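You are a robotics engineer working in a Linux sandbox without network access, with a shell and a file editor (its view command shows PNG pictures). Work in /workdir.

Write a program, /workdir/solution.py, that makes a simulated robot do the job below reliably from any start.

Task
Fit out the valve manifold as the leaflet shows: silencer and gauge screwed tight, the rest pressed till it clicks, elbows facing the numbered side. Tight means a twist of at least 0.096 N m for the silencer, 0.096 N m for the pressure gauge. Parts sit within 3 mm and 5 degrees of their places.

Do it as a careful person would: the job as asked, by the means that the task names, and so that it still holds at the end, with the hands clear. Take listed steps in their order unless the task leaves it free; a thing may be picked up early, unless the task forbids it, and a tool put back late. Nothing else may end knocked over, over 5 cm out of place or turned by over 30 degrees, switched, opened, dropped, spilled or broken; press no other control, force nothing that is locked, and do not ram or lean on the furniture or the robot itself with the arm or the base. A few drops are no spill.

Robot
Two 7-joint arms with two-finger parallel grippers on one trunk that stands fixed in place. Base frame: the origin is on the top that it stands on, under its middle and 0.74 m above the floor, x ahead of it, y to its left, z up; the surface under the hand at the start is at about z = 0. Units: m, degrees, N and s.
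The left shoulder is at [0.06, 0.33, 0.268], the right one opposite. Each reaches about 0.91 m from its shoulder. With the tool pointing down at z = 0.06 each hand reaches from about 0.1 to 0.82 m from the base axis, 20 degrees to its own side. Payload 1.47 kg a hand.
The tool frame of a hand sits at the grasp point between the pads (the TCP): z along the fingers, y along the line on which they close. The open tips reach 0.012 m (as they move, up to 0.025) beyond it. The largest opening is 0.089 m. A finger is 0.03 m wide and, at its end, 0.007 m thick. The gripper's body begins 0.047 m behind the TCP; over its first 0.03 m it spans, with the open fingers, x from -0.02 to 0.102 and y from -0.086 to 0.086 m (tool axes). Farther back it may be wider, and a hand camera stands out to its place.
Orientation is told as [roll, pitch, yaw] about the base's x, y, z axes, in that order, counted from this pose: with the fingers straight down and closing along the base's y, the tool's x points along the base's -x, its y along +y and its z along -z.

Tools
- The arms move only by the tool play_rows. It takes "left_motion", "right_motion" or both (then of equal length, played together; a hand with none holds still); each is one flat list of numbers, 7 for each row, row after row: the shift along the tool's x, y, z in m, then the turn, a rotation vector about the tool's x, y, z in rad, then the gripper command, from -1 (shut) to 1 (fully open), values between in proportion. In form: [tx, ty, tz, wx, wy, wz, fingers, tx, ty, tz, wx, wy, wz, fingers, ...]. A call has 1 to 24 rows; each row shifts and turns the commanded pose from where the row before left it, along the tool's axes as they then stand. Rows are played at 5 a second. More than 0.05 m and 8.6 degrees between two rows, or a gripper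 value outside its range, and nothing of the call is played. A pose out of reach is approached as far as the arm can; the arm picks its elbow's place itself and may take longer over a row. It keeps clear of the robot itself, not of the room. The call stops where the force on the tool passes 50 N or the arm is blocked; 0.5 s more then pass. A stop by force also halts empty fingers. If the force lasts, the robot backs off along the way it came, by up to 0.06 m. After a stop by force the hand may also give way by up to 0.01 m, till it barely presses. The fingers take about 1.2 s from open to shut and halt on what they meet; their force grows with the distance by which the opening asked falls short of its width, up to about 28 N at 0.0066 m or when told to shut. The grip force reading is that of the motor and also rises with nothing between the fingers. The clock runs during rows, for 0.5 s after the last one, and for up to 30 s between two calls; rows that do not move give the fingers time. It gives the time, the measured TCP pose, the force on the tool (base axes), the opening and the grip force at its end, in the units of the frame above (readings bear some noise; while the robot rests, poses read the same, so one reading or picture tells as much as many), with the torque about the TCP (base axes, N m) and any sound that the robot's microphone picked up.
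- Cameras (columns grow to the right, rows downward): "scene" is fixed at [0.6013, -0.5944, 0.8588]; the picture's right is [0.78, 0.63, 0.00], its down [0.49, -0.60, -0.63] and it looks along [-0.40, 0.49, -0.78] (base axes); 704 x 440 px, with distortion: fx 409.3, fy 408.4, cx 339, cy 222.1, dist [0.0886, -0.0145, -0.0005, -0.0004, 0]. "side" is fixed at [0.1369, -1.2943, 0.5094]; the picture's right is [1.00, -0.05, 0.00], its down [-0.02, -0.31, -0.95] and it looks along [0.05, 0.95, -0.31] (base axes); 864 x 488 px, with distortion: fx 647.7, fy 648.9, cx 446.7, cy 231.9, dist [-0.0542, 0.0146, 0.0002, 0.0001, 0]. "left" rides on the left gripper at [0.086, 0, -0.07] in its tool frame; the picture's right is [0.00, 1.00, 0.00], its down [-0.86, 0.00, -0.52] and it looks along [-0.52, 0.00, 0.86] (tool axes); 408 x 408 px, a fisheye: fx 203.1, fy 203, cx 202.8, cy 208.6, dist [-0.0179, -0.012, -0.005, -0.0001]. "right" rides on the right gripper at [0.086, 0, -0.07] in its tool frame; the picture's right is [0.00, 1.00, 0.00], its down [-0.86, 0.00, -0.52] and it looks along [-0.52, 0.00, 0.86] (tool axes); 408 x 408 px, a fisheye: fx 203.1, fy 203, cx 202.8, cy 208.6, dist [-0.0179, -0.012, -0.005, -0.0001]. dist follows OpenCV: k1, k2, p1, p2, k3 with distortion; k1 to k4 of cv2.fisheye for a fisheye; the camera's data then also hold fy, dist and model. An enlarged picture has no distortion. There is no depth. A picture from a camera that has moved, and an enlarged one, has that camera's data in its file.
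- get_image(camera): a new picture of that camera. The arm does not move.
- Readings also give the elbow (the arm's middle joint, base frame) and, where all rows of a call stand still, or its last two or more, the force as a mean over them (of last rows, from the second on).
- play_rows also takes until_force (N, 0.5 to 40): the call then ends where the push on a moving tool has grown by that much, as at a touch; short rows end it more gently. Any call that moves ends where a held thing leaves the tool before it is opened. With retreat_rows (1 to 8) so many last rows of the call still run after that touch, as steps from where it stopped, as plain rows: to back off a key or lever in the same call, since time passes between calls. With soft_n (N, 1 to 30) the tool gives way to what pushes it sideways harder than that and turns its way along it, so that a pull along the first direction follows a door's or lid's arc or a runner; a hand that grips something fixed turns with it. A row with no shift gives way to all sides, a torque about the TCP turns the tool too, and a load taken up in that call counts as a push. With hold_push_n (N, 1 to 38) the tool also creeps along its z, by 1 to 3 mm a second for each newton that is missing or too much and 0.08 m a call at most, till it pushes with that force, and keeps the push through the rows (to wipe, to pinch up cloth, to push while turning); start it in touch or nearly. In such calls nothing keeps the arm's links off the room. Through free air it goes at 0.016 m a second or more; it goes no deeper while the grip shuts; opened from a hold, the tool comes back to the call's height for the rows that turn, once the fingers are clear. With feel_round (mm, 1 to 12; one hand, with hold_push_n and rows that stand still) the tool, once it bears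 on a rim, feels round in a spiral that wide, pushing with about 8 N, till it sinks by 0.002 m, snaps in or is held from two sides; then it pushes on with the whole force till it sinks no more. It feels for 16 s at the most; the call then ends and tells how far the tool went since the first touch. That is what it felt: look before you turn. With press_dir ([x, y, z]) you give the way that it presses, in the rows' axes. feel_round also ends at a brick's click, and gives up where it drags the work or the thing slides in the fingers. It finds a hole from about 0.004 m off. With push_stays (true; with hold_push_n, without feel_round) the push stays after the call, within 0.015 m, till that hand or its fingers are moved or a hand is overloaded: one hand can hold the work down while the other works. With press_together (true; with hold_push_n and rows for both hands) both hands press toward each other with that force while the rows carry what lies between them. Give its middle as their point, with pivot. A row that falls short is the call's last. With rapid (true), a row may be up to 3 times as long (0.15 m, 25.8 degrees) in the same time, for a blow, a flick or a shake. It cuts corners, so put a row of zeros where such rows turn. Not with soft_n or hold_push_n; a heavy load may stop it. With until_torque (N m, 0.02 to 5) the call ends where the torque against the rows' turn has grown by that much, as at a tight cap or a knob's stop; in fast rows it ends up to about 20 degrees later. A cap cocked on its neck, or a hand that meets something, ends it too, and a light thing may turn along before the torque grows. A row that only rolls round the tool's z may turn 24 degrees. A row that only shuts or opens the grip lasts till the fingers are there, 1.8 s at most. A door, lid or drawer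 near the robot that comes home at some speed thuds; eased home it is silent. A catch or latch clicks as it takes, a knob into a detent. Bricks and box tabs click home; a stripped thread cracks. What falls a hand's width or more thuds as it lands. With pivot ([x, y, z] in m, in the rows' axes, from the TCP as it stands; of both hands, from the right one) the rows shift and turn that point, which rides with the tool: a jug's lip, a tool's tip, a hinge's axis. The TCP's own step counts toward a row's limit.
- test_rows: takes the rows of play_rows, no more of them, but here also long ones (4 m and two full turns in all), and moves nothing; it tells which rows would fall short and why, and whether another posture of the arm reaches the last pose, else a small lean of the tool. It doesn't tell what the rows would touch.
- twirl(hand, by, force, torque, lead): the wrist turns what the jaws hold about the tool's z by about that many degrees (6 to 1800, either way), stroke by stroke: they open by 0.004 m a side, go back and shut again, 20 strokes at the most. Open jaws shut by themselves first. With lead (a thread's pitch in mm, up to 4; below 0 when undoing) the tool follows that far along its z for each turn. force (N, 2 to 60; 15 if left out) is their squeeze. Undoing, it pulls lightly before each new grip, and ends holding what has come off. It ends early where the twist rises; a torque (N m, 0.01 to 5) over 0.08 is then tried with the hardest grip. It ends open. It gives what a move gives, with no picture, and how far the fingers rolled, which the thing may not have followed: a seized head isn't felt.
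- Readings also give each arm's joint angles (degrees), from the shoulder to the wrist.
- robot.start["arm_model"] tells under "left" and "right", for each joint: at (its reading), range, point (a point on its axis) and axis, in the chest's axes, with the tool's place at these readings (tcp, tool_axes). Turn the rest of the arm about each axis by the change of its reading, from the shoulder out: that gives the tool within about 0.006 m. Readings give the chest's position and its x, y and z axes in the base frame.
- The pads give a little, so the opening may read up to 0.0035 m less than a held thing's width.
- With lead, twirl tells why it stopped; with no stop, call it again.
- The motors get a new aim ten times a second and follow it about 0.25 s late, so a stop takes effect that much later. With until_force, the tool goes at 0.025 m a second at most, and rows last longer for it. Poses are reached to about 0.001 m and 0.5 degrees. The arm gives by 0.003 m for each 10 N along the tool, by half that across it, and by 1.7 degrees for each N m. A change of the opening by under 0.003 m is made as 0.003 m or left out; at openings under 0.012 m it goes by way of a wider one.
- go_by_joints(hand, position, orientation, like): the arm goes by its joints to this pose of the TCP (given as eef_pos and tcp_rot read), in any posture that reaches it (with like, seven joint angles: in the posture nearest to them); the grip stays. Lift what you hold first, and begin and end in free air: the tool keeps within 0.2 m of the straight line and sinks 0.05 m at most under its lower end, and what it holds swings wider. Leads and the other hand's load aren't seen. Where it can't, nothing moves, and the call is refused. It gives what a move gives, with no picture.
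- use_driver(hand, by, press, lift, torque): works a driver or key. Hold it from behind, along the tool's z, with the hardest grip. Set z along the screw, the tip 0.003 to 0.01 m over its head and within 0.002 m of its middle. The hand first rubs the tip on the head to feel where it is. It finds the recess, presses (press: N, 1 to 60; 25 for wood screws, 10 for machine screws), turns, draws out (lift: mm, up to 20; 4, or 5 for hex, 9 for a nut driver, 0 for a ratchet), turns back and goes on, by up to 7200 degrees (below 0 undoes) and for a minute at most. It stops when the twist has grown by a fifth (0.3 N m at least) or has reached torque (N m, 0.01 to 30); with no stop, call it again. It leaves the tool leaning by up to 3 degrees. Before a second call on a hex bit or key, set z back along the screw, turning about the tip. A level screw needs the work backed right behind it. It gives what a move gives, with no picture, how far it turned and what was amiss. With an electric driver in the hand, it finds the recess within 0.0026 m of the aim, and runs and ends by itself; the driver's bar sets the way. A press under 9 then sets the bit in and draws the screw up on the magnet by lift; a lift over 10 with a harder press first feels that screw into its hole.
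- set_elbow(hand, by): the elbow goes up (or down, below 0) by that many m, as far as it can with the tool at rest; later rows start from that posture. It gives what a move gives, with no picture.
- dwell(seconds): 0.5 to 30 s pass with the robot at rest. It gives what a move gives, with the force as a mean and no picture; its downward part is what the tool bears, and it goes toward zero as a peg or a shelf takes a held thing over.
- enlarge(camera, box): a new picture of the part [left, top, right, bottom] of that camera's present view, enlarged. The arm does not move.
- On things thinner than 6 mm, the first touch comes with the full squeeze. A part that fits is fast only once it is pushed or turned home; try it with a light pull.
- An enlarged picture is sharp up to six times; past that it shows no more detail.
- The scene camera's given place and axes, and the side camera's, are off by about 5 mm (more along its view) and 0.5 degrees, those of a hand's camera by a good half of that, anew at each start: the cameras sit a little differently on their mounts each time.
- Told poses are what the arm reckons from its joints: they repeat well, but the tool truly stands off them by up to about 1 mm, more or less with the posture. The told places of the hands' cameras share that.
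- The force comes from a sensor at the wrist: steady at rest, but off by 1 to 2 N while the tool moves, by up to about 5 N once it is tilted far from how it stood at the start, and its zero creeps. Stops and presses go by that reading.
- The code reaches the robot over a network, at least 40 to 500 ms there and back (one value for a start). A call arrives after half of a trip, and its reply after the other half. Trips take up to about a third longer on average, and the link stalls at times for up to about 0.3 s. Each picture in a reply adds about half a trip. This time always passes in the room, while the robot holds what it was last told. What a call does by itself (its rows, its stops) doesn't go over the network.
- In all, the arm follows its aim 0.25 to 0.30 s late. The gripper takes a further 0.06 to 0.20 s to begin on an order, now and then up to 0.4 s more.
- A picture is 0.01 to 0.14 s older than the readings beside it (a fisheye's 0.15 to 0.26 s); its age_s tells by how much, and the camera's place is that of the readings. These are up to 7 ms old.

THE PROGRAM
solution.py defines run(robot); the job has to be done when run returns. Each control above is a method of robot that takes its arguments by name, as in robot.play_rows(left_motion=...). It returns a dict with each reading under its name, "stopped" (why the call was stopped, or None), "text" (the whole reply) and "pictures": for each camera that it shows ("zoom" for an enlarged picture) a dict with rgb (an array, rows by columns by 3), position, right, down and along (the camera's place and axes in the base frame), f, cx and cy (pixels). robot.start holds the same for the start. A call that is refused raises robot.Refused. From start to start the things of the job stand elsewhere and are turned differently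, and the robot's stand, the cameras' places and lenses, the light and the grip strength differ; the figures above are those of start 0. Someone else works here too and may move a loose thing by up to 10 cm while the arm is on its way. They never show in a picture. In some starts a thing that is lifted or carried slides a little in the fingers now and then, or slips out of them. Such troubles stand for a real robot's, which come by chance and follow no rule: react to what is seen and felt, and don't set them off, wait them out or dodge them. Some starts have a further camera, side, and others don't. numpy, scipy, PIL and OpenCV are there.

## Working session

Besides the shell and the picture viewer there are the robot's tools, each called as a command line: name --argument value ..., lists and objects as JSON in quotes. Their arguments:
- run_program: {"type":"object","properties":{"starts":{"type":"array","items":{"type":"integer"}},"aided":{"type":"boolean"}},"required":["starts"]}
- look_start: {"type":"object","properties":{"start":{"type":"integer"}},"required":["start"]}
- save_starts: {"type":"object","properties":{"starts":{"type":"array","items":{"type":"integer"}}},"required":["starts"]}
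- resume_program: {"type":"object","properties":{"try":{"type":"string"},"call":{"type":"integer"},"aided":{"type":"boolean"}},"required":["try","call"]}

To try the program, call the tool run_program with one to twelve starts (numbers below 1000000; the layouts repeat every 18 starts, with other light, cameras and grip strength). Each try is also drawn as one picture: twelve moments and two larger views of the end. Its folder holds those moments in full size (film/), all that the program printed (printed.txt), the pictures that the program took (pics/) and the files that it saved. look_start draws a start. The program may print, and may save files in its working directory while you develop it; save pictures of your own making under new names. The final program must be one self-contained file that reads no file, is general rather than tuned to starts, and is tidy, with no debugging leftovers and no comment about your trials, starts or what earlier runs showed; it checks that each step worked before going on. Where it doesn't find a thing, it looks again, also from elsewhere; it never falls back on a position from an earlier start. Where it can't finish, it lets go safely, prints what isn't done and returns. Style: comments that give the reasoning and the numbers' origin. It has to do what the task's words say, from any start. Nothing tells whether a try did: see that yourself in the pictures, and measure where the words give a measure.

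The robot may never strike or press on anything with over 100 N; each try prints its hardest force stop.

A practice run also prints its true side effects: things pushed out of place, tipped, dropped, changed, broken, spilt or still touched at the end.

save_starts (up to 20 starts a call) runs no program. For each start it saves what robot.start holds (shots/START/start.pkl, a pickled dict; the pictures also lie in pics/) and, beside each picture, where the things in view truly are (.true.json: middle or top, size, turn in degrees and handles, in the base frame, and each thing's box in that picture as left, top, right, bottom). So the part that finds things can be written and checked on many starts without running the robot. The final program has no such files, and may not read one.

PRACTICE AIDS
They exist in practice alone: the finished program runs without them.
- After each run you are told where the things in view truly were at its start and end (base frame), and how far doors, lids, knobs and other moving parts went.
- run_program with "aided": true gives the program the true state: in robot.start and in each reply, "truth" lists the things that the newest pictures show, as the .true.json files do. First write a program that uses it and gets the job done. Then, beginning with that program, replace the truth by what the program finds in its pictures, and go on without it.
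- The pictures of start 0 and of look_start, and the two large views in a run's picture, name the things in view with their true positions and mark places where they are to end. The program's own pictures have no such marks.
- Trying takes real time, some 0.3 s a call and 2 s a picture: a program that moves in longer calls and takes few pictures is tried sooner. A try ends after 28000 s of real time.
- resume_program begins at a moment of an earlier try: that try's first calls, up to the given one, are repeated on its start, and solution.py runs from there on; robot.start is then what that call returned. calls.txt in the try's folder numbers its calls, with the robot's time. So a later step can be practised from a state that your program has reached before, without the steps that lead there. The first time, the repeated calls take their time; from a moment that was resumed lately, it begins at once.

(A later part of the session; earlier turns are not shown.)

```bash
cd /workdir/dev; cat p8_plan.py
```

```text
# ---------------------------------------------------------------- plans

CORNERS = np.array([(-1, -1, 0), (-1, 1, 0), (1, -1, 0), (1, 1, 0)])
BACK = 0.06  # a grasp begins and ends this far back along the fingers
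# An arm with nothing to do waits high over its own end of the table, with its upper arm upright.
PARKED = {hand: tool_pose((0.335, 0.735 * side, 0.3), (0, 0, 90 * side)) for hand, side in SIDE.items()}


class Grasp:
    """The tool's pose in a part's frame, from that of the fingertips, and the part's width there."""

    def __init__(self, fingertips, width):
        self.tool, self.width = fingertips @ shift(z=-tips(width)), width


def taking(kind, spin=0):
    """The grasp that fits a part: from above, with the camera behind it unless spun."""
    x, z, width = kind.take
    return Grasp(frame(-Z, X, (x, 0, z)) @ turn(Z, spin), width)


def giving(thing):
    """The grasp on a part that lies on its side which leaves its top to the other hand."""
    z, width = thing.kind.give
    depth = min((thing.kind.points @ thing.down).max() - 1.5 * MM, 8.5 * MM)
    return Grasp(frame(thing.down, -Z, thing.down * depth + Z * z), width)


def loose_grasps(thing):
    """Any grasps good enough to shift a part, the best first.

    Good ones meet the part on two opposite patches that do not lie at the edge of the pads.
    """
    skin, found = apply(thing.pose, thing.kind.skin), []
    along = thing.pose[:3, :3] @ (X if abs(thing.pose[2, 0]) < 0.5 else Y)
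    for spin, lean, lift in itertools.product(range(0, 360, 15), (0, 15, -15, 30, -30, 45), (1.5, 6.5)):
        R = frame(-Z, along) @ turn(Z, spin) @ turn(Y, lean)
        rise = skin[:, 2].min() + (lift + 16 * math.sin(math.radians(abs(lean)))) * MM
        R[:3, 3] = thing.middle + R[:3, 2] * (rise - thing.middle[2]) / R[2, 2]
        points = apply(inv(R), skin) / MM
        for offset in (0, 7, -7, 14, -14, 21, -21):
            aside = offset * turn(Y, -lean)[:3, 0]  # along the table
            x, y, z = (points - aside).T
            sure, maybe = (np.abs(x) < 13) & (z < -2), (np.abs(x) < 18) & (z < 1.5)
            if sure.sum() < 10 or not 6 < np.ptp(y[maybe]) < 76:
                continue
            low, high = y[maybe].min(), y[maybe].max()
            patches = [np.c_[x, z][maybe & (np.abs(y - face) < 0.5)] for face in (low, high)]
            overlap = np.minimum(*[p.max(0) for p in patches]) - np.maximum(*[p.min(0) for p in patches])
            doubt = high - low - np.ptp(y[sure])
            if overlap.min() > -1.5 and doubt < 0.7:  # a part that widens past the pads would be squeezed out
                cost = doubt + abs(offset) / 10 + abs(lean) / 15 + lift / 5 - min(overlap.max(), 10) / 5
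                tip = inv(thing.pose) @ R @ pose(p=(aside + Y * (low + high) / 2) * MM)
                found.append((cost, Grasp(tip, (high - low) * MM)))
    return [grasp for _, grasp in sorted(found, key=lambda f: f[0])]


def nearest_hands(thing):
    return sorted(HANDS, key=lambda hand: -SIDE[hand] * thing.middle[1])


class Plan:
    """Which hand picks a part and how; then it is fitted by `fitter`, or put down as `aside`.

    With an opening of 0 the part is not picked, but pushed there.
    """

    def __init__(self, thing, hand, grasp, opening, fitter=None, aside=None):
        self.thing, self.hand, self.grasp, self.opening = thing, hand, grasp, opening
        self.fitter, self.aside = fitter, aside


class Planner:
    """Chooses grasps and ways that keep clear of all that is known to stand on the bench."""

    def __init__(self, arms, bench):
        self.arms, self.bench = arms, bench
        trunk = np.linspace((-0.02, 0, 0.3), (-0.02, 0, 0.6), 7)
        self.others = {hand: np.vstack([trunk, arms[other].spine(arms[other].joints(PARKED[other]))])
                       for hand, other in OTHER.items()}
        self.barred = {hand: [] for hand in HANDS}  # poses that the arm has turned out not to reach

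    def reaches(self, hand, T, opening=WIDEST, folded=False):
        """Whether the joints allow the pose, and the controller will find it clear of the robot itself.

        That takes 0.13 m (two links' radii) from the trunk and the other arm, and room for the knuckles.
        """
        arm, others = self.arms[hand], self.others[hand]
        q = arm.joints(T)
        wrist, knuckles = apply(T, (0, 0, -0.2)), apply(T, np.outer((1, -1), Y) * (0.079 + 0.4 * opening) - 0.045 * Z)
        return q is not None and arm.allows(q, folded) and cdist(arm.spine(q), others).min() > 0.13 \
            and cdist(knuckles[:, :2], [self.arms[OTHER[hand]].shoulder[:2]]).min() > 0.06 \
            and all(np.linalg.norm(wrist - apply(bad, (0, 0, -0.2))) > 0.02 for bad in self.barred[hand])

    def opening(self, hands, T, width, heights):
        """The first of these hands that can come to T along its fingers, and its opening; or None."""
        for play, margin in ((12, 4), (9, 2), (6, 1)):
            opening = min(width + play * MM, WIDEST)
            cloud = hand_cloud(round(opening / MM), margin)
            if all(heights.fits(T @ shift(z=-back), cloud) for back in (0, 0.01, 0.03, BACK)):
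                return next(((hand, opening) for hand in hands
                             if all(self.reaches(hand, T @ shift(z=-back), opening) for back in (0, BACK))), None)
        return None

    def fitting(self, hand, kind, grasp, heights):
        """The part's pose at its seat, spun if it is round, where this hand can bring it there; or None."""
        cloud = hand_cloud(round(grasp.width / MM) + 10, 2)
        spun = math.degrees(math.atan2(grasp.tool[1, 0], grasp.tool[0, 0]))
        for spin in np.array([0, 45, -45]) - spun if kind.round else (0,):
            place = self.bench.seat(kind) @ turn(Z, spin)
            T = place @ grasp.tool
            if heights.fits(T, cloud) and all(self.reaches(hand, moved(T, Z * up), grasp.width, kind.thread)
                                              for up in (0, BACK)):
                return place
        return None

    def direct(self, thing, heights):
        """A plan that gets the part from where it lies to its seat in one go, or None."""
        kind = thing.kind
        hands = nearest_hands(thing)
        if thing.pose[2, 2] > 0.5:
            spins = sorted(range(0, 360, 30 if kind.round else 180),
                           key=lambda spin: -taking(kind, spin).tool[:3, 0] @ thing.pose[2, :3].round(1))
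            for spin, hand in itertools.product(spins, hands):
                grasp = taking(kind, spin)
                way = self.opening([hand], thing.pose @ grasp.tool, grasp.width, heights)
                if way and self.fitting(hand, kind, grasp, heights) is not None:
                    return Plan(thing, hand, grasp, way[1], fitter=hand)
        elif abs(thing.down[1]) == 1:
            grasp = giving(thing)
            givers = (hand for hand in hands
                      if self.fitting(OTHER[hand], kind, taking(kind), heights) is not None)
            way = self.opening(givers, thing.pose @ grasp.tool, grasp.width, heights)
            if way:
                return Plan(thing, way[0], grasp, way[1], fitter=OTHER[way[0]])
        return None

    def room(self, points, heights):
        """How far the bare mat stretches round each point. Close to the arms' columns it is of no use."""
        bare = (heights.z < MM) & self.bench.top
        columns = cdist(points[:, :2], [arm.shoulder[:2] for arm in self.arms.values()]).min(1) - 0.085
        return np.minimum(cv2.distanceTransform(bare.astype(np.uint8), cv2.DIST_L2, 5)[heights.cells(points)] * MM,
                          columns)

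    def spots(self, near, heights):
        """Free places on the mat, the nearest first; room counts up to 70 mm, half a hand."""
        grid = np.mgrid[0.12:0.5:0.02, -0.5:0.51:0.02, 0:1].reshape(3, -1).T
        room = self.room(grid, heights)
        order = np.argsort(np.linalg.norm(grid - near, axis=1) - 20 * np.minimum(room, 0.07))
        spots = []
        for spot in grid[order][room[order] > 0.042]:
            if all(np.linalg.norm(spot - other) > 0.09 for other in spots):
                spots.append(spot)
        return spots

    def detour(self, thing, heights):
        """A plan that lifts the part to a place from which it has a direct one, or None.

        A part that rests the wrong way is set down well past its balance, and drops on a better side.
        """
        kind, spots, grasps = thing.kind, self.spots(thing.middle, heights), loose_grasps(thing)

        @functools.lru_cache(maxsize=None)
        def serves(rest, k, yaw):  # even if the part lands 8 mm off
            down = np.array(rest)
            return all(self.direct(Thing(kind, kind.resting(down, yaw, spots[k] + off), down), heights)
                       for off in 8 * MM * CORNERS)

        handy = [rest for rest in kind.rests if (rest[2] == -1 or abs(rest[1]) == 1) and rest @ thing.down > -0.1]
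        for rest in sorted(handy, key=lambda rest: -rest @ thing.down):
            down = unit(rest + 0.3 * thing.down)
            level, bare = kind.resting(down, 0, np.array((0.5, 0, MM))), Heights()
            ways = ((grasp, self.opening(nearest_hands(thing), thing.pose @ grasp.tool, grasp.width, heights))
                    for grasp in grasps if grasp.tool[:3, 2] @ down > 0.5
                    and bare.fits(level @ grasp.tool, hand_cloud(round(grasp.width / MM) + 6, 1)))
            for grasp, (hand, opening) in itertools.islice(((g, way) for g, way in ways if way), 16):
                for k, yaw in itertools.product(range(len(spots)), range(0, 360, 45)):
                    aside = Thing(kind, kind.resting(down, yaw, spots[k]), rest)
                    if self.opening([hand], moved(aside.pose, Z * MM) @ grasp.tool, grasp.width, heights) \
                            and serves(tuple(rest), k, yaw):
                        return Plan(thing, hand, grasp, opening, aside=aside)
        return None

    def shove(self, thing, heights):
        """A plan that pushes a part with shut fingers out of a corner, to where it has more room; or None."""
        ways = [far * turn(Z, heading)[:3, 0] for heading in range(0, 360, 15) for far in (0.03, 0.06, 0.09)]
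        *room, now = np.minimum(self.room(thing.middle + np.array(ways + [0 * X]), heights), 0.05)
        points = thing.points
        tip = hand_cloud(0, 0)[hand_cloud(0, 0)[:, 2] > tips(0) - 0.01]
        for k in np.argsort(np.linalg.norm(ways, axis=1) / 10 - room):
            way, ahead = ways[k], unit(ways[k])
            core = np.linspace(thing.middle, thing.middle + way, 20)[:, None] + 6 * MM * CORNERS
            if room[k] < now + 4 * MM or not heights.fits(np.eye(4), core.reshape(-1, 3)):
                continue
            for across, lean, spin, lift in itertools.product((0, 8, -8), (0, -12, -22, 15, 30),
                                                              (90, -90, 0, 180, 45, -45, 135, -135), (2, 7)):
                T = frame(-Z, ahead) @ turn(Z, spin) @ turn(Y, lean)
                T = moved(T, thing.middle + across * MM * np.cross(Z, ahead) - apply(T, (0, 0, tips(0))))
                fingers = apply(T, tip)
                T = moved(T, ahead * ((points @ ahead).min() - (fingers @ ahead).max() - 3 * MM)
                          + Z * (points[:, 2].min() - fingers[:, 2].min() + lift * MM))
                for hand in nearest_hands(thing):
                    if all(self.opening([hand], moved(T, way * part), 0, heights) for part in (0, 0.3, 0.6, 1)):
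                        return Plan(thing, hand, Grasp(inv(thing.pose) @ T @ shift(z=tips(0)), 0), 0,
                                    aside=Thing(thing.kind, moved(thing.pose, way), thing.down))
        return None

    def plan(self, thing):
        """The next thing to do about a part, which may be to lift a neighbour out of its way; or None."""
        def any_plan(heights):
            return self.direct(thing, heights) or self.detour(thing, heights) or self.shove(thing, heights)

        bench = self.bench
        plan = any_plan(bench.heights(thing))
        for other in bench.loose:
            if plan is None and 0 < np.linalg.norm(other.middle - thing.middle) < 0.12 \
                    and any_plan(bench.heights(thing, other)):
                plan = self.detour(other, bench.heights(other))
        return plan

    def laying(self, hand, load, width, near):
        """An upright pose in which the hand can leave its load on the mat."""
        heights = self.bench.heights()
        lowest = max(load.points[:, 2].max(), tips(width) + MM)
        for spot, yaw in itertools.product(self.spots(near, heights), (180, 90, -90, 0)):
            T = tool_pose(spot + lowest * Z, (0, 0, yaw))
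            if self.opening([hand], T, width, heights):
                return T
        raise Trouble(f"there is no free place for the {load.kind.name}")

    def meeting(self, giver, taker_on_giver):
        """The giver's pose for a handover, where the hands meet at right angles, each leaning by 45 degrees.

        It is low and over open mat, so that a part which slips stays where it can be picked up.
        """
        heights, side = self.bench.heights(), SIDE[giver]
        sites = np.mgrid[0.3:0.47:0.04, -0.32:0.33:0.08, 0.09:0.16:0.03].reshape(3, -1).T
        cost = sites[:, 2] + 0.1 * np.abs(sites[:, 1]) - np.minimum(self.room(sites, self.bench.fixed), 0.12)
        for site in sites[np.argsort(cost)]:
            T = frame((0, -side, -1), np.array((0, side, -1)), site)
            poses = [(hand, P @ shift(z=-back)) for back in (0, BACK)
                     for hand, P in ((giver, T), (OTHER[giver], T @ taker_on_giver))]
            if all(heights.fits(moved(P, -0.02 * Z), hand_cloud(round(WIDEST / MM), 12)) and self.reaches(hand, P)
                   for hand, P in poses):
                return T
        raise Trouble("there is no room for the hands to meet")

    def lookout(self, thing, plan, turned):
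        """A hand and an upright pose for a close look at a part, turned by so much from the planned grasp."""
        heights, cloud = self.bench.heights(), hand_cloud(round(WIDEST / MM), 10)
        like = apply(turn(Z, turned), (thing.pose @ plan.grasp.tool)[:3, 0] if plan else X)
        for hand, spin, (aside, up) in itertools.product(
                [plan.hand, OTHER[plan.hand]] if plan else nearest_hands(thing),
                (0, 30, -30, 60, -60, 90, -90, 135, -135, 180),
                ((0, 0.09), (0, 0.12), (0.06, 0.14), (0.1, 0.15), (-0.1, 0.1))):
            T = frame(-Z, like, thing.middle + up * Z) @ turn(Z, spin) @ shift(aside)
            if heights.fits(moved(T, -0.01 * Z), cloud) and self.reaches(hand, T):
                return hand, T
        raise Trouble(f"neither hand gets a close look at the {thing.kind.name}")

    def route(self, hand, start, roll, goal, width, load):
        """Up, across and down: the lowest way with 15 mm to spare.

        It goes across by the joints, which takes the wrist's roll round the side that has no
        stop. Where that would brush something, the arm draws in or stretches on the way, or
        the way up and down slants toward the middle of its reach.
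        """
        arm, heights = self.arms[hand], self.bench.heights()
        middle = np.array((0.33, 0.15 * SIDE[hand], 0))
        # Drawing in by 15 degrees is a longer way round than rising by 60 mm.
        ways = sorted(itertools.product((0.1, 0.13, 0.16, 0.2, 0.3), (0, 15, -15, 30, 45)),
                      key=lambda way: way[0] + abs(way[1]) / 250)
        for margin, slant, (level, drawn) in itertools.product((12, 1), (0, 0.06, 0.12), [(0, 0)] + ways):
            cloud = np.vstack([hand_cloud(round(width / MM), margin)] + ([load.points[::4]] if load else []))
            ends = [moved(T, Z * max(level - T[2, 3], 0) + slant * unit((middle - T[:3, 3]) * (1, 1, 0)))
                    for T in (start, goal)]
            first, last = (arm.joints(T) for T in ends)
            if first is None or last is None:
                continue
            first[6] += 360 * round((roll - first[6]) / 360)
            across = []
            for part in np.linspace(0, 1, int(np.abs(last - first).max()) + 3)[1:-1]:
                bend = np.array([0, -1, 0, 1, 0, 0, 0]) * drawn * math.sin(math.pi * part)
                across.append(arm.forward(first + (last - first) * part + bend)[0])
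                across[-1][2, 3] = ends[0][2, 3] + (ends[1][2, 3] - ends[0][2, 3]) * part
            if all(heights.fits(moved(T, -0.015 * Z), cloud) for T in across):
                # A row that stands still at each corner keeps the arm from cutting it.
                return straight(start, ends[0]) + ends[:1] + paced(ends[:1] + across + ends[1:]) \
                    + ends[1:] + straight(ends[1], goal)
        raise Trouble(f"the {hand} hand has no free way to {goal[:3, 3].round(2)}")
```

```bash
cd /workdir/dev; cat p9_job.py
```

```text
# ---------------------------------------------------------------- the job

class Fitter:
    """Does the leaflet's steps. One arm moves at a time, while the other waits or holds still."""

    def __init__(self, robot):
        self.body = Body(robot)
        self.bench = Bench([arm.shoulder for arm in self.body.arms.values()])
        self.planner = Planner(self.body.arms, self.bench)
        self.load = dict.fromkeys(HANDS)  # the part in each hand, with its pose in the tool's frame
        self.surveys = 0

    # ---- moving

    def check(self, hand, stopped=None):
        """Raise if the last motion was stopped or the fingers have lost their part."""
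        load = self.load[hand]
        if load and self.body.width(hand) < self.body.asked[hand] + 2 * MM:
            self.load[hand] = None
            raise Trouble(f"the {load.kind.name} is no longer in the {hand} hand")
        if stopped:
            raise Trouble(f"the {hand} arm was stopped: {stopped}")

    def move(self, hand, T, within=1.0, step=0.048):
        """Go straight to T, and correct what friction in the joints leaves over (mm)."""
        for _ in range(3):
            if np.linalg.norm(self.body.tool(hand)[:3, 3] - T[:3, 3]) < within * MM \
                    and angle(inv(T) @ self.body.tool(hand)) < within:
                return
            self.check(hand, self.body.line(hand, T, step))
        if np.linalg.norm(self.body.tool(hand)[:3, 3] - T[:3, 3]) > (within + 2) * MM:
            self.planner.barred[hand].append(T)
            raise Trouble(f"the {hand} hand does not get to {T[:3, 3].round(2)}")

    def travel(self, hand, T, within):
        body = self.body
        path = self.planner.route(hand, body.tool(hand), body.joints(hand)[6], T,
                                  max(body.width(hand), body.asked[hand]), self.load[hand])
        self.check(hand, body.follow({hand: path}))
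        self.move(hand, T, within)

    def parked(self, hand):
        return np.linalg.norm(self.body.tool(hand)[:3, 3] - PARKED[hand][:3, 3]) < 0.03

    def park(self, hand, tucked=False):
        """Wait in the elbow-up posture; tucked, with the shoulder's wide housing turned to the back."""
        body = self.body
        if not self.parked(hand):
            self.travel(hand, PARKED[hand], within=10)
        like = body.arms[hand].joints(PARKED[hand])
        if tucked:  # with the upper arm upright, the first and the third joint turn about one line
            like[[0, 2]] = -170, like[0] + 170
        if abs(body.joints(hand)[0] - like[0]) > 20:
            body.posture(hand, PARKED[hand], like)

    def swing_out(self, hand, T):
        """Go to T and swing the folded elbow aside, away from the trunk, where the wrist has room to twirl."""
        self.park(hand)  # this sets the shoulder's angles straight, which drift on the way
        self.go(hand, T)
        self.body.posture(hand, T, self.body.arms[hand].joints(T) + (28, -5, -45, 0, -45, 5, 0))
        self.check(hand)

    def go(self, hand, T, within=3.0):
        """Travel to T, with the other arm out of the way unless it holds a part out."""
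        body, other = self.body, OTHER[hand]
        if not self.load[other]:
            near = np.linalg.norm((T[:3, 3] - body.arms[other].shoulder)[:2]) < 0.28
            self.park(other, tucked=near or body.joints(other)[0] < -140)
        if self.parked(hand):
            self.park(hand)
        self.travel(hand, T, within)

    # ---- looking

    def survey(self):
        """Look over the whole table, each time from other places, and enter all the loose parts."""
        body, bench = self.body, self.bench
        x, views = (0.29, 0.35, 0.25)[self.surveys % 3], []
        for hand in HANDS:
            body.asked[hand] = WIDEST
            for y in (-0.02, 0.21, 0.44, 0.67):  # the camera rides 0.086 m nearer to the middle
                self.go(hand, pose(PARKED[hand][:3, :3], (x, SIDE[hand] * y, 0.3)), within=10)
                views.append(body.picture(hand))
            if not self.surveys:
                body.eyes[hand].learn_mat([view.data["rgb"] for view in views[-4:]])
                body.eyes[hand].calibrate(body.picture(hand, (95, 140, 311, 356)), body.width(hand))
        self.surveys += 1
        charts = [Chart(view, WIDEST) for view in views]
        if bench.manifold is None:
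            bench.manifold = find_manifold(charts)
            if bench.manifold is None:
                raise Trouble("the manifold is not to be seen")
            lay_out(bench, charts)
        bench.loose = []
        for chart in charts:
            find_parts(chart, bench)

    def look(self, thing, plan):
        """Look at a part from close by, with the hand that is to take it, and enter what is there.

        Returns that hand, and the part as now seen, or None if it shows from none of three sides.
        """
        body, bench = self.body, self.bench
        for turned in (0, 120, -120):
            hand, T = self.planner.lookout(thing, plan, turned)
            body.asked[hand] = WIDEST
            self.go(hand, T)
            chart = Chart(body.close_up(hand, thing.middle + 0.055 * CORNERS @ T[:3, :3].T), WIDEST)
            bench.loose = [other for other in bench.loose if other is not thing and not chart.shows(other)]
            find_parts(chart, bench)
            seen = [other for other in bench.loose if other.kind is thing.kind and chart.shows(other)]
            if seen:
                return hand, min(seen, key=lambda other: np.linalg.norm(other.middle - thing.middle))
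        return hand, None

    # ---- handling

    def feel_down(self, hand, T, force=4):
        """Go the last 25 mm to T slowly enough to stop at a touch. Returns how much is left."""
        self.move(hand, T @ shift(z=-0.025), within=0.7)
        touched = self.body.line(hand, T, step=0.003, until_force=force)
        self.check(hand)
        left = apply(inv(self.body.tool(hand)), T[:3, 3])[2]
        if left > 2 * MM and not touched:
            self.planner.barred[hand].append(T)
        return left

    def close(self, hand, kind, grasp):
        """Squeeze fully: the fingers are asked for 10 mm less than the part's width."""
        self.body.grip(hand, max(grasp.width - 10 * MM, 0))
        self.load[hand] = Thing(kind, inv(grasp.tool))
        self.check(hand)

    def release(self, hand, opening):
        self.load[hand] = None
        self.body.grip(hand, opening)
        self.move(hand, self.body.tool(hand) @ shift(z=-BACK), within=5)

    def reach_for(self, plan):
        hand, thing, T = plan.hand, plan.thing, plan.thing.pose @ plan.grasp.tool
        self.body.asked[hand] = plan.opening
        self.go(hand, T @ shift(z=-BACK))
        if self.feel_down(hand, T) > 2 * MM:
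            raise Trouble(f"the fingers met something on their way to the {thing.kind.name}")
        self.bench.loose.remove(thing)

    def pick(self, plan):
        self.close(plan.hand, plan.thing.kind, plan.grasp)
        self.move(plan.hand, self.body.tool(plan.hand) @ shift(z=-BACK), within=5, step=0.02)

    def shove(self, plan):
        self.body.line(plan.hand, plan.aside.pose @ plan.grasp.tool, step=0.005, until_force=8)
        self.move(plan.hand, self.body.tool(plan.hand) @ shift(z=-BACK), within=5)
        self.bench.enter(plan.aside)

    def put_aside(self, plan):
        hand, T = plan.hand, plan.aside.pose @ plan.grasp.tool
        self.go(hand, moved(T, BACK * Z))
        self.feel_down(hand, T, force=3)
        self.release(hand, plan.opening)
        self.bench.enter(plan.aside)

    def lay_down(self, hand):
        """Leave what a hand holds on the mat, to be picked up afresh."""
        body = self.body
        T = self.planner.laying(hand, self.load[hand], body.width(hand), body.tool(hand)[:3, 3])
        self.go(hand, moved(T, BACK * Z))
        self.feel_down(hand, T, force=3)
        self.release(hand, body.width(hand) + 12 * MM)

    def hand_over(self, giver, taker):
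        body, load = self.body, self.load[giver]
        kind, grasp = load.kind, taking(load.kind)
        self.go(giver, self.planner.meeting(giver, load.pose @ grasp.tool), within=1)
        part = body.tool(giver) @ load.pose
        body.asked[taker] = WIDEST
        self.go(taker, part @ grasp.tool @ shift(z=-BACK), within=1)
        # The giver's pads centre the part along its x; between them it may have slid and swung.
        view = body.close_up(taker, apply(part, kind.middle + 1.6 * (kind.points - kind.middle)))
        pinch = part @ shift(z=max(kind.give[0], 8 * MM))
        seen, share = refit_held(kind.solids, part, pinch, X, view, (0.7, 3, 2, 6, 0.5, 0.5),
                                 [(hand_outline(body.width(giver)), body.tool(giver))])
        _, across, up = apply(inv(pinch) @ seen @ inv(part), pinch[:3, 3]) * (share > 0.4)
        part = part @ shift(0, across, up)
        # Fingers that come 15 mm wide on either side set a swung part straight as they close.
        body.grip(taker, min(grasp.width + 30 * MM, 0.056))
        if self.feel_down(taker, part @ shift(z=max(-up - MM, 0)) @ grasp.tool) > 4 * MM:
            raise Trouble(f"the {taker} hand met something on its way to the {kind.name}")
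        self.check(giver)
        self.close(taker, kind, grasp)
        self.load[taker].pose[2, 3] = (inv(body.tool(taker)) @ part)[2, 3]
        self.release(giver, WIDEST)
        self.park(giver)

    # ---- fitting

    def aim(self, hand, place):
        """From one picture of both, where the part's place truly is and how it sits in the fingers."""
        body, bench, load, tool = self.body, self.bench, self.load[hand], self.body.tool(hand)
        near = apply(place, load.kind.middle * (1, 1, 0)) + 0.04 * CORNERS
        view = body.close_up(hand, np.vstack([near, apply(tool, load.points)]))
        fingers = (hand_solids(body.width(hand))[:6], tool)
        part, share = refit_held(load.kind.solids, tool @ load.pose, tool @ shift(z=0.015), Y, view,
                                 (2, 0.5, 1, 0.5, 1.5, 0.5), [fingers])
        if share < 0.35 or (inv(load.pose) @ inv(tool) @ part)[2, 2] < math.cos(math.radians(7)):
            raise Trouble(f"the {load.kind.name} sits askew in the fingers")
        load.pose = inv(tool) @ part
        manifold, share = refit(MANIFOLD[1:] + PEGS, bench.manifold, place, [view],
                                (2, 2, 0.3, 0.1, 0.1, 0.5), (12, 8, 4, 2),
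                                [fingers, (load.kind.solids, part)] + bench.standing()[1:])
        return manifold @ inv(bench.manifold) @ place if share > 0.3 else place

    def push(self, hand, force, **options):
        """Push straight down with that force, which is reached in two seconds and outlasts the call.

        A stretched arm bends sideways under its own push, with up to half that force, unless it is soft.
        """
        tool = self.body.tool(hand)
        self.body.follow({hand: [tool] * 12}, hold_push_n=force, press_dir=(-tool[2, :3]).tolist(), **options)
        self.check(hand)

    def set_in(self, hand):
        """Bring the held part into its hole or onto its pegs. Returns its pose when home.

        Once in, a fitting stands 1.3 mm short of home, a thread 4 mm and a valve up to 6 mm; on a rim, 8 or more.
        """
        body, load = self.body, self.load[hand]
        kind = load.kind
        grasp = Grasp(inv(load.pose) @ shift(z=tips(body.width(hand))), body.width(hand))
        planned = self.planner.fitting(hand, kind, grasp, self.bench.heights())
        if planned is None:
            raise Trouble(f"the place of the {kind.name} is not free")
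        rim = self.bench.fixed.at(apply(planned, kind.skin[kind.skin[:, 2] < MM] * 1.5)).max() - planned[2, 3]
        over = moved(planned, (rim + 0.02) * Z) @ inv(load.pose)
        if kind.thread and body.arms[hand].joints(over)[3] > FOLDED:
            self.swing_out(hand, moved(over, 0.1 * Z))
        self.go(hand, over, within=1)
        for _ in range(3):
            place = self.aim(hand, planned)
            self.move(hand, moved(place, (rim + 0.002) * Z) @ inv(load.pose), within=0.5)
            for force, options in ((8, {}), (10, {"feel_round": 4})):
                self.push(hand, force, **options)
                if (body.tool(hand) @ load.pose - place)[2, 3] < 6 * MM:
                    return place
            self.move(hand, moved(body.tool(hand), 0.02 * Z))
        raise Trouble(f"the {kind.name} does not go into its place")

    def press_home(self, hand, place):
        """Press harder and harder until the part clicks. Returns whether it did."""
        body, kind = self.body, self.load[hand].kind
        for force in (18, 24, 30):
            if not body.clicked():
                self.push(hand, force, soft_n=3)
        if not body.clicked() and not self.stands(hand, kind, place):
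            raise Trouble(f"the {kind.name} slid in the fingers and is not in its place")
        self.release(hand, body.width(hand) + 12 * MM)  # under the push, since a slight pull undoes a fitting
        above = frame(-Z, body.tool(hand)[:3, 0], apply(place, (kind.take[0], 0, 0.09)))
        for force in (30, 38):  # what slides or tilts in the grip is pressed by the shut fingertips
            if not body.clicked():
                body.grip(hand, 0)
                self.move(hand, above)
                body.line(hand, above @ shift(z=BACK), step=0.003, until_force=4)
                self.push(hand, force, soft_n=3)
                self.move(hand, above, within=5)
        return body.clicked()

    def screw_home(self, hand, place):
        """Turn the part in until the twist is half as much again as the 0.096 N m that count as tight.

        Returns whether it got so. The thread has three turns of 1.3 mm.
        """
        body, kind, width = self.body, self.load[hand].kind, self.body.width(hand)
        # The part stands in its hole by itself, while the tool's axis is set on the thread's.
        self.push(hand, 3, soft_n=3)
        body.grip(hand, width + 8 * MM)
        self.load[hand], tool = None, body.tool(hand)
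        tool = frame(-Z, tool[:3, 0], (*place[:2, 3], tool[2, 3]))
        self.move(hand, tool, within=0.5)
        rolled, tight, cramped = 0, False, body.arms[hand].joints(tool)[3] > FOLDED
        for _ in range(24):
            if cramped:  # twirling draws the elbow in again, so it is swung out for each third of a turn
                body.call("set_elbow", hand=hand, by=-0.1)
            reply = body.call("twirl", hand=hand, by=120 if cramped else 1260, force=25, torque=0.15, lead=1.3)
            rolled += reply["fingers rolled"]
            tight = "torque asked for" in str(reply["stopped"])
            if tight and rolled < 360:  # bound within the first turn: it is crossed, so undo it
                body.call("twirl", hand=hand, by=-rolled - 90, force=25, lead=-1.3)
                rolled, tight = 0, False
            elif tight or rolled > 3600:
                break
            elif reply["stopped"]:  # the arm has run out of room
                self.release(hand, width + 12 * MM)
                self.swing_out(hand, moved(tool, 0.12 * Z))
                self.move(hand, moved(tool, 0.02 * Z))
                self.move(hand, tool, within=0.5)
                cramped = True
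            elif rolled > 1800:  # it should be home by now; a light pull tells whether the thread has taken
                self.close(hand, kind, Grasp(inv(place) @ body.tool(hand) @ shift(z=tips(width)), width))
                if not body.line(hand, moved(body.tool(hand), 6 * MM * Z), step=0.002, until_force=6):
                    raise Trouble(f"the thread of the {kind.name} has not taken")
                self.load[hand] = None
        self.release(hand, width + 12 * MM)
        return tight

    def stands(self, hand, kind, place):
        """Whether the picture shows the part upright in its place, no more than 4 mm short of home."""
        body = self.body
        view = body.close_up(hand, apply(place, kind.middle + 1.6 * (kind.points - kind.middle)))
        seen, share = refit(kind.solids, place, place, [view], (0.5, 0.5, 3, 1, 1, 1), (16, 10, 6, 3, 2),
                            [(hand_solids(body.width(hand))[:6], body.tool(hand))] + self.bench.standing()[1:])
        return share > 0.35 and (seen - place)[2, 3] < 4 * MM

    def insert(self, hand):
        kind, self.body.heard = self.load[hand].kind, ""
        place = self.set_in(hand)
        if not (self.screw_home if kind.thread else self.press_home)(hand, place):
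            raise Stuck(f"the {kind.name} is in its place but does not {'get tight' if kind.thread else 'click'}")
        self.bench.fitted.append(Thing(kind, place))

    # ---- the steps

    def choose(self, kind):
        """A plan for a part of that kind, made after a close look by the hand that is to act.

        A part that has fallen on the manifold comes first, since it is in the way of the others.
        """
        hand, seen, looked = None, None, []
        for looks in range(8):
            things = sorted((thing for thing in self.bench.loose if thing.kind is kind),
                            key=lambda thing: (thing is not seen, thing.middle[2] < MANIFOLD_TOP, -thing.score))
            plan = next(filter(None, map(self.planner.plan, things)), None)
            if plan and plan.thing is seen and (plan.hand == hand or looks > 1):
                return plan
            thing = plan.thing if plan else next((thing for thing in things if thing not in looked), None)
            if thing is None:
                break
            hand, seen = self.look(thing, plan)
            # A poor sight may have been a shadow, and so may one between the valves.
            if seen is None and thing.score > 0.3 and thing.middle[2] < MANIFOLD_TOP:
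                raise Trouble(f"the {thing.kind.name} is not where it was")
            looked.append(seen)
        raise Trouble(f"no {kind.name} is found that a hand can take")

    def step(self, kind):
        """One go at a step: it ends with the part fitted, or shifted to where it can be taken."""
        plan = self.choose(kind)
        self.reach_for(plan)
        if not plan.opening:
            return self.shove(plan)
        self.pick(plan)
        if plan.aside:
            return self.put_aside(plan)
        if plan.fitter != plan.hand:
            self.hand_over(plan.hand, plan.fitter)
        return self.insert(plan.fitter)

    def clear(self):
        """Empty the hands that are at work and take them away, an empty one first."""
        body = self.body
        for hand in sorted(HANDS, key=lambda hand: (self.parked(hand), self.load[hand] is not None)):
            if body.tool(hand)[2, 3] < 0.18:  # it may be round a part, on the bench or in the other hand
                if not self.load[hand]:
                    body.grip(hand, body.width(hand) + 8 * MM)
                self.check(hand, body.line(hand, body.tool(hand) @ shift(z=-BACK)))
            if self.load[hand]:
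                self.lay_down(hand)
            self.park(hand)

    def work(self):
        """The steps in their order. After any trouble the hands are cleared and the table is surveyed anew."""
        fitted, goes, surveyed = self.bench.fitted, [0] * len(STEPS), False
        while len(fitted) < len(STEPS) and goes[len(fitted)] < 16:
            kind, _, where = STEPS[len(fitted)]
            goes[len(fitted)] += 1
            try:
                if not surveyed:
                    self.clear()
                    self.survey()
                    surveyed = True
                self.step(kind)
            except Trouble as trouble:
                print(f"{kind.name} {where}: {trouble}")
                surveyed = False
                if isinstance(trouble, Stuck):
                    break
        try:
            self.clear()
        except Trouble as trouble:
            print(f"The hands are not clear: {trouble}")
        undone = [f"{kind.name} {where}" for kind, _, where in STEPS[len(fitted):]]
        print("Not done: " + ", ".join(undone) if undone else "All parts are fitted.")


def run(robot):
    Fitter(robot).work()
```

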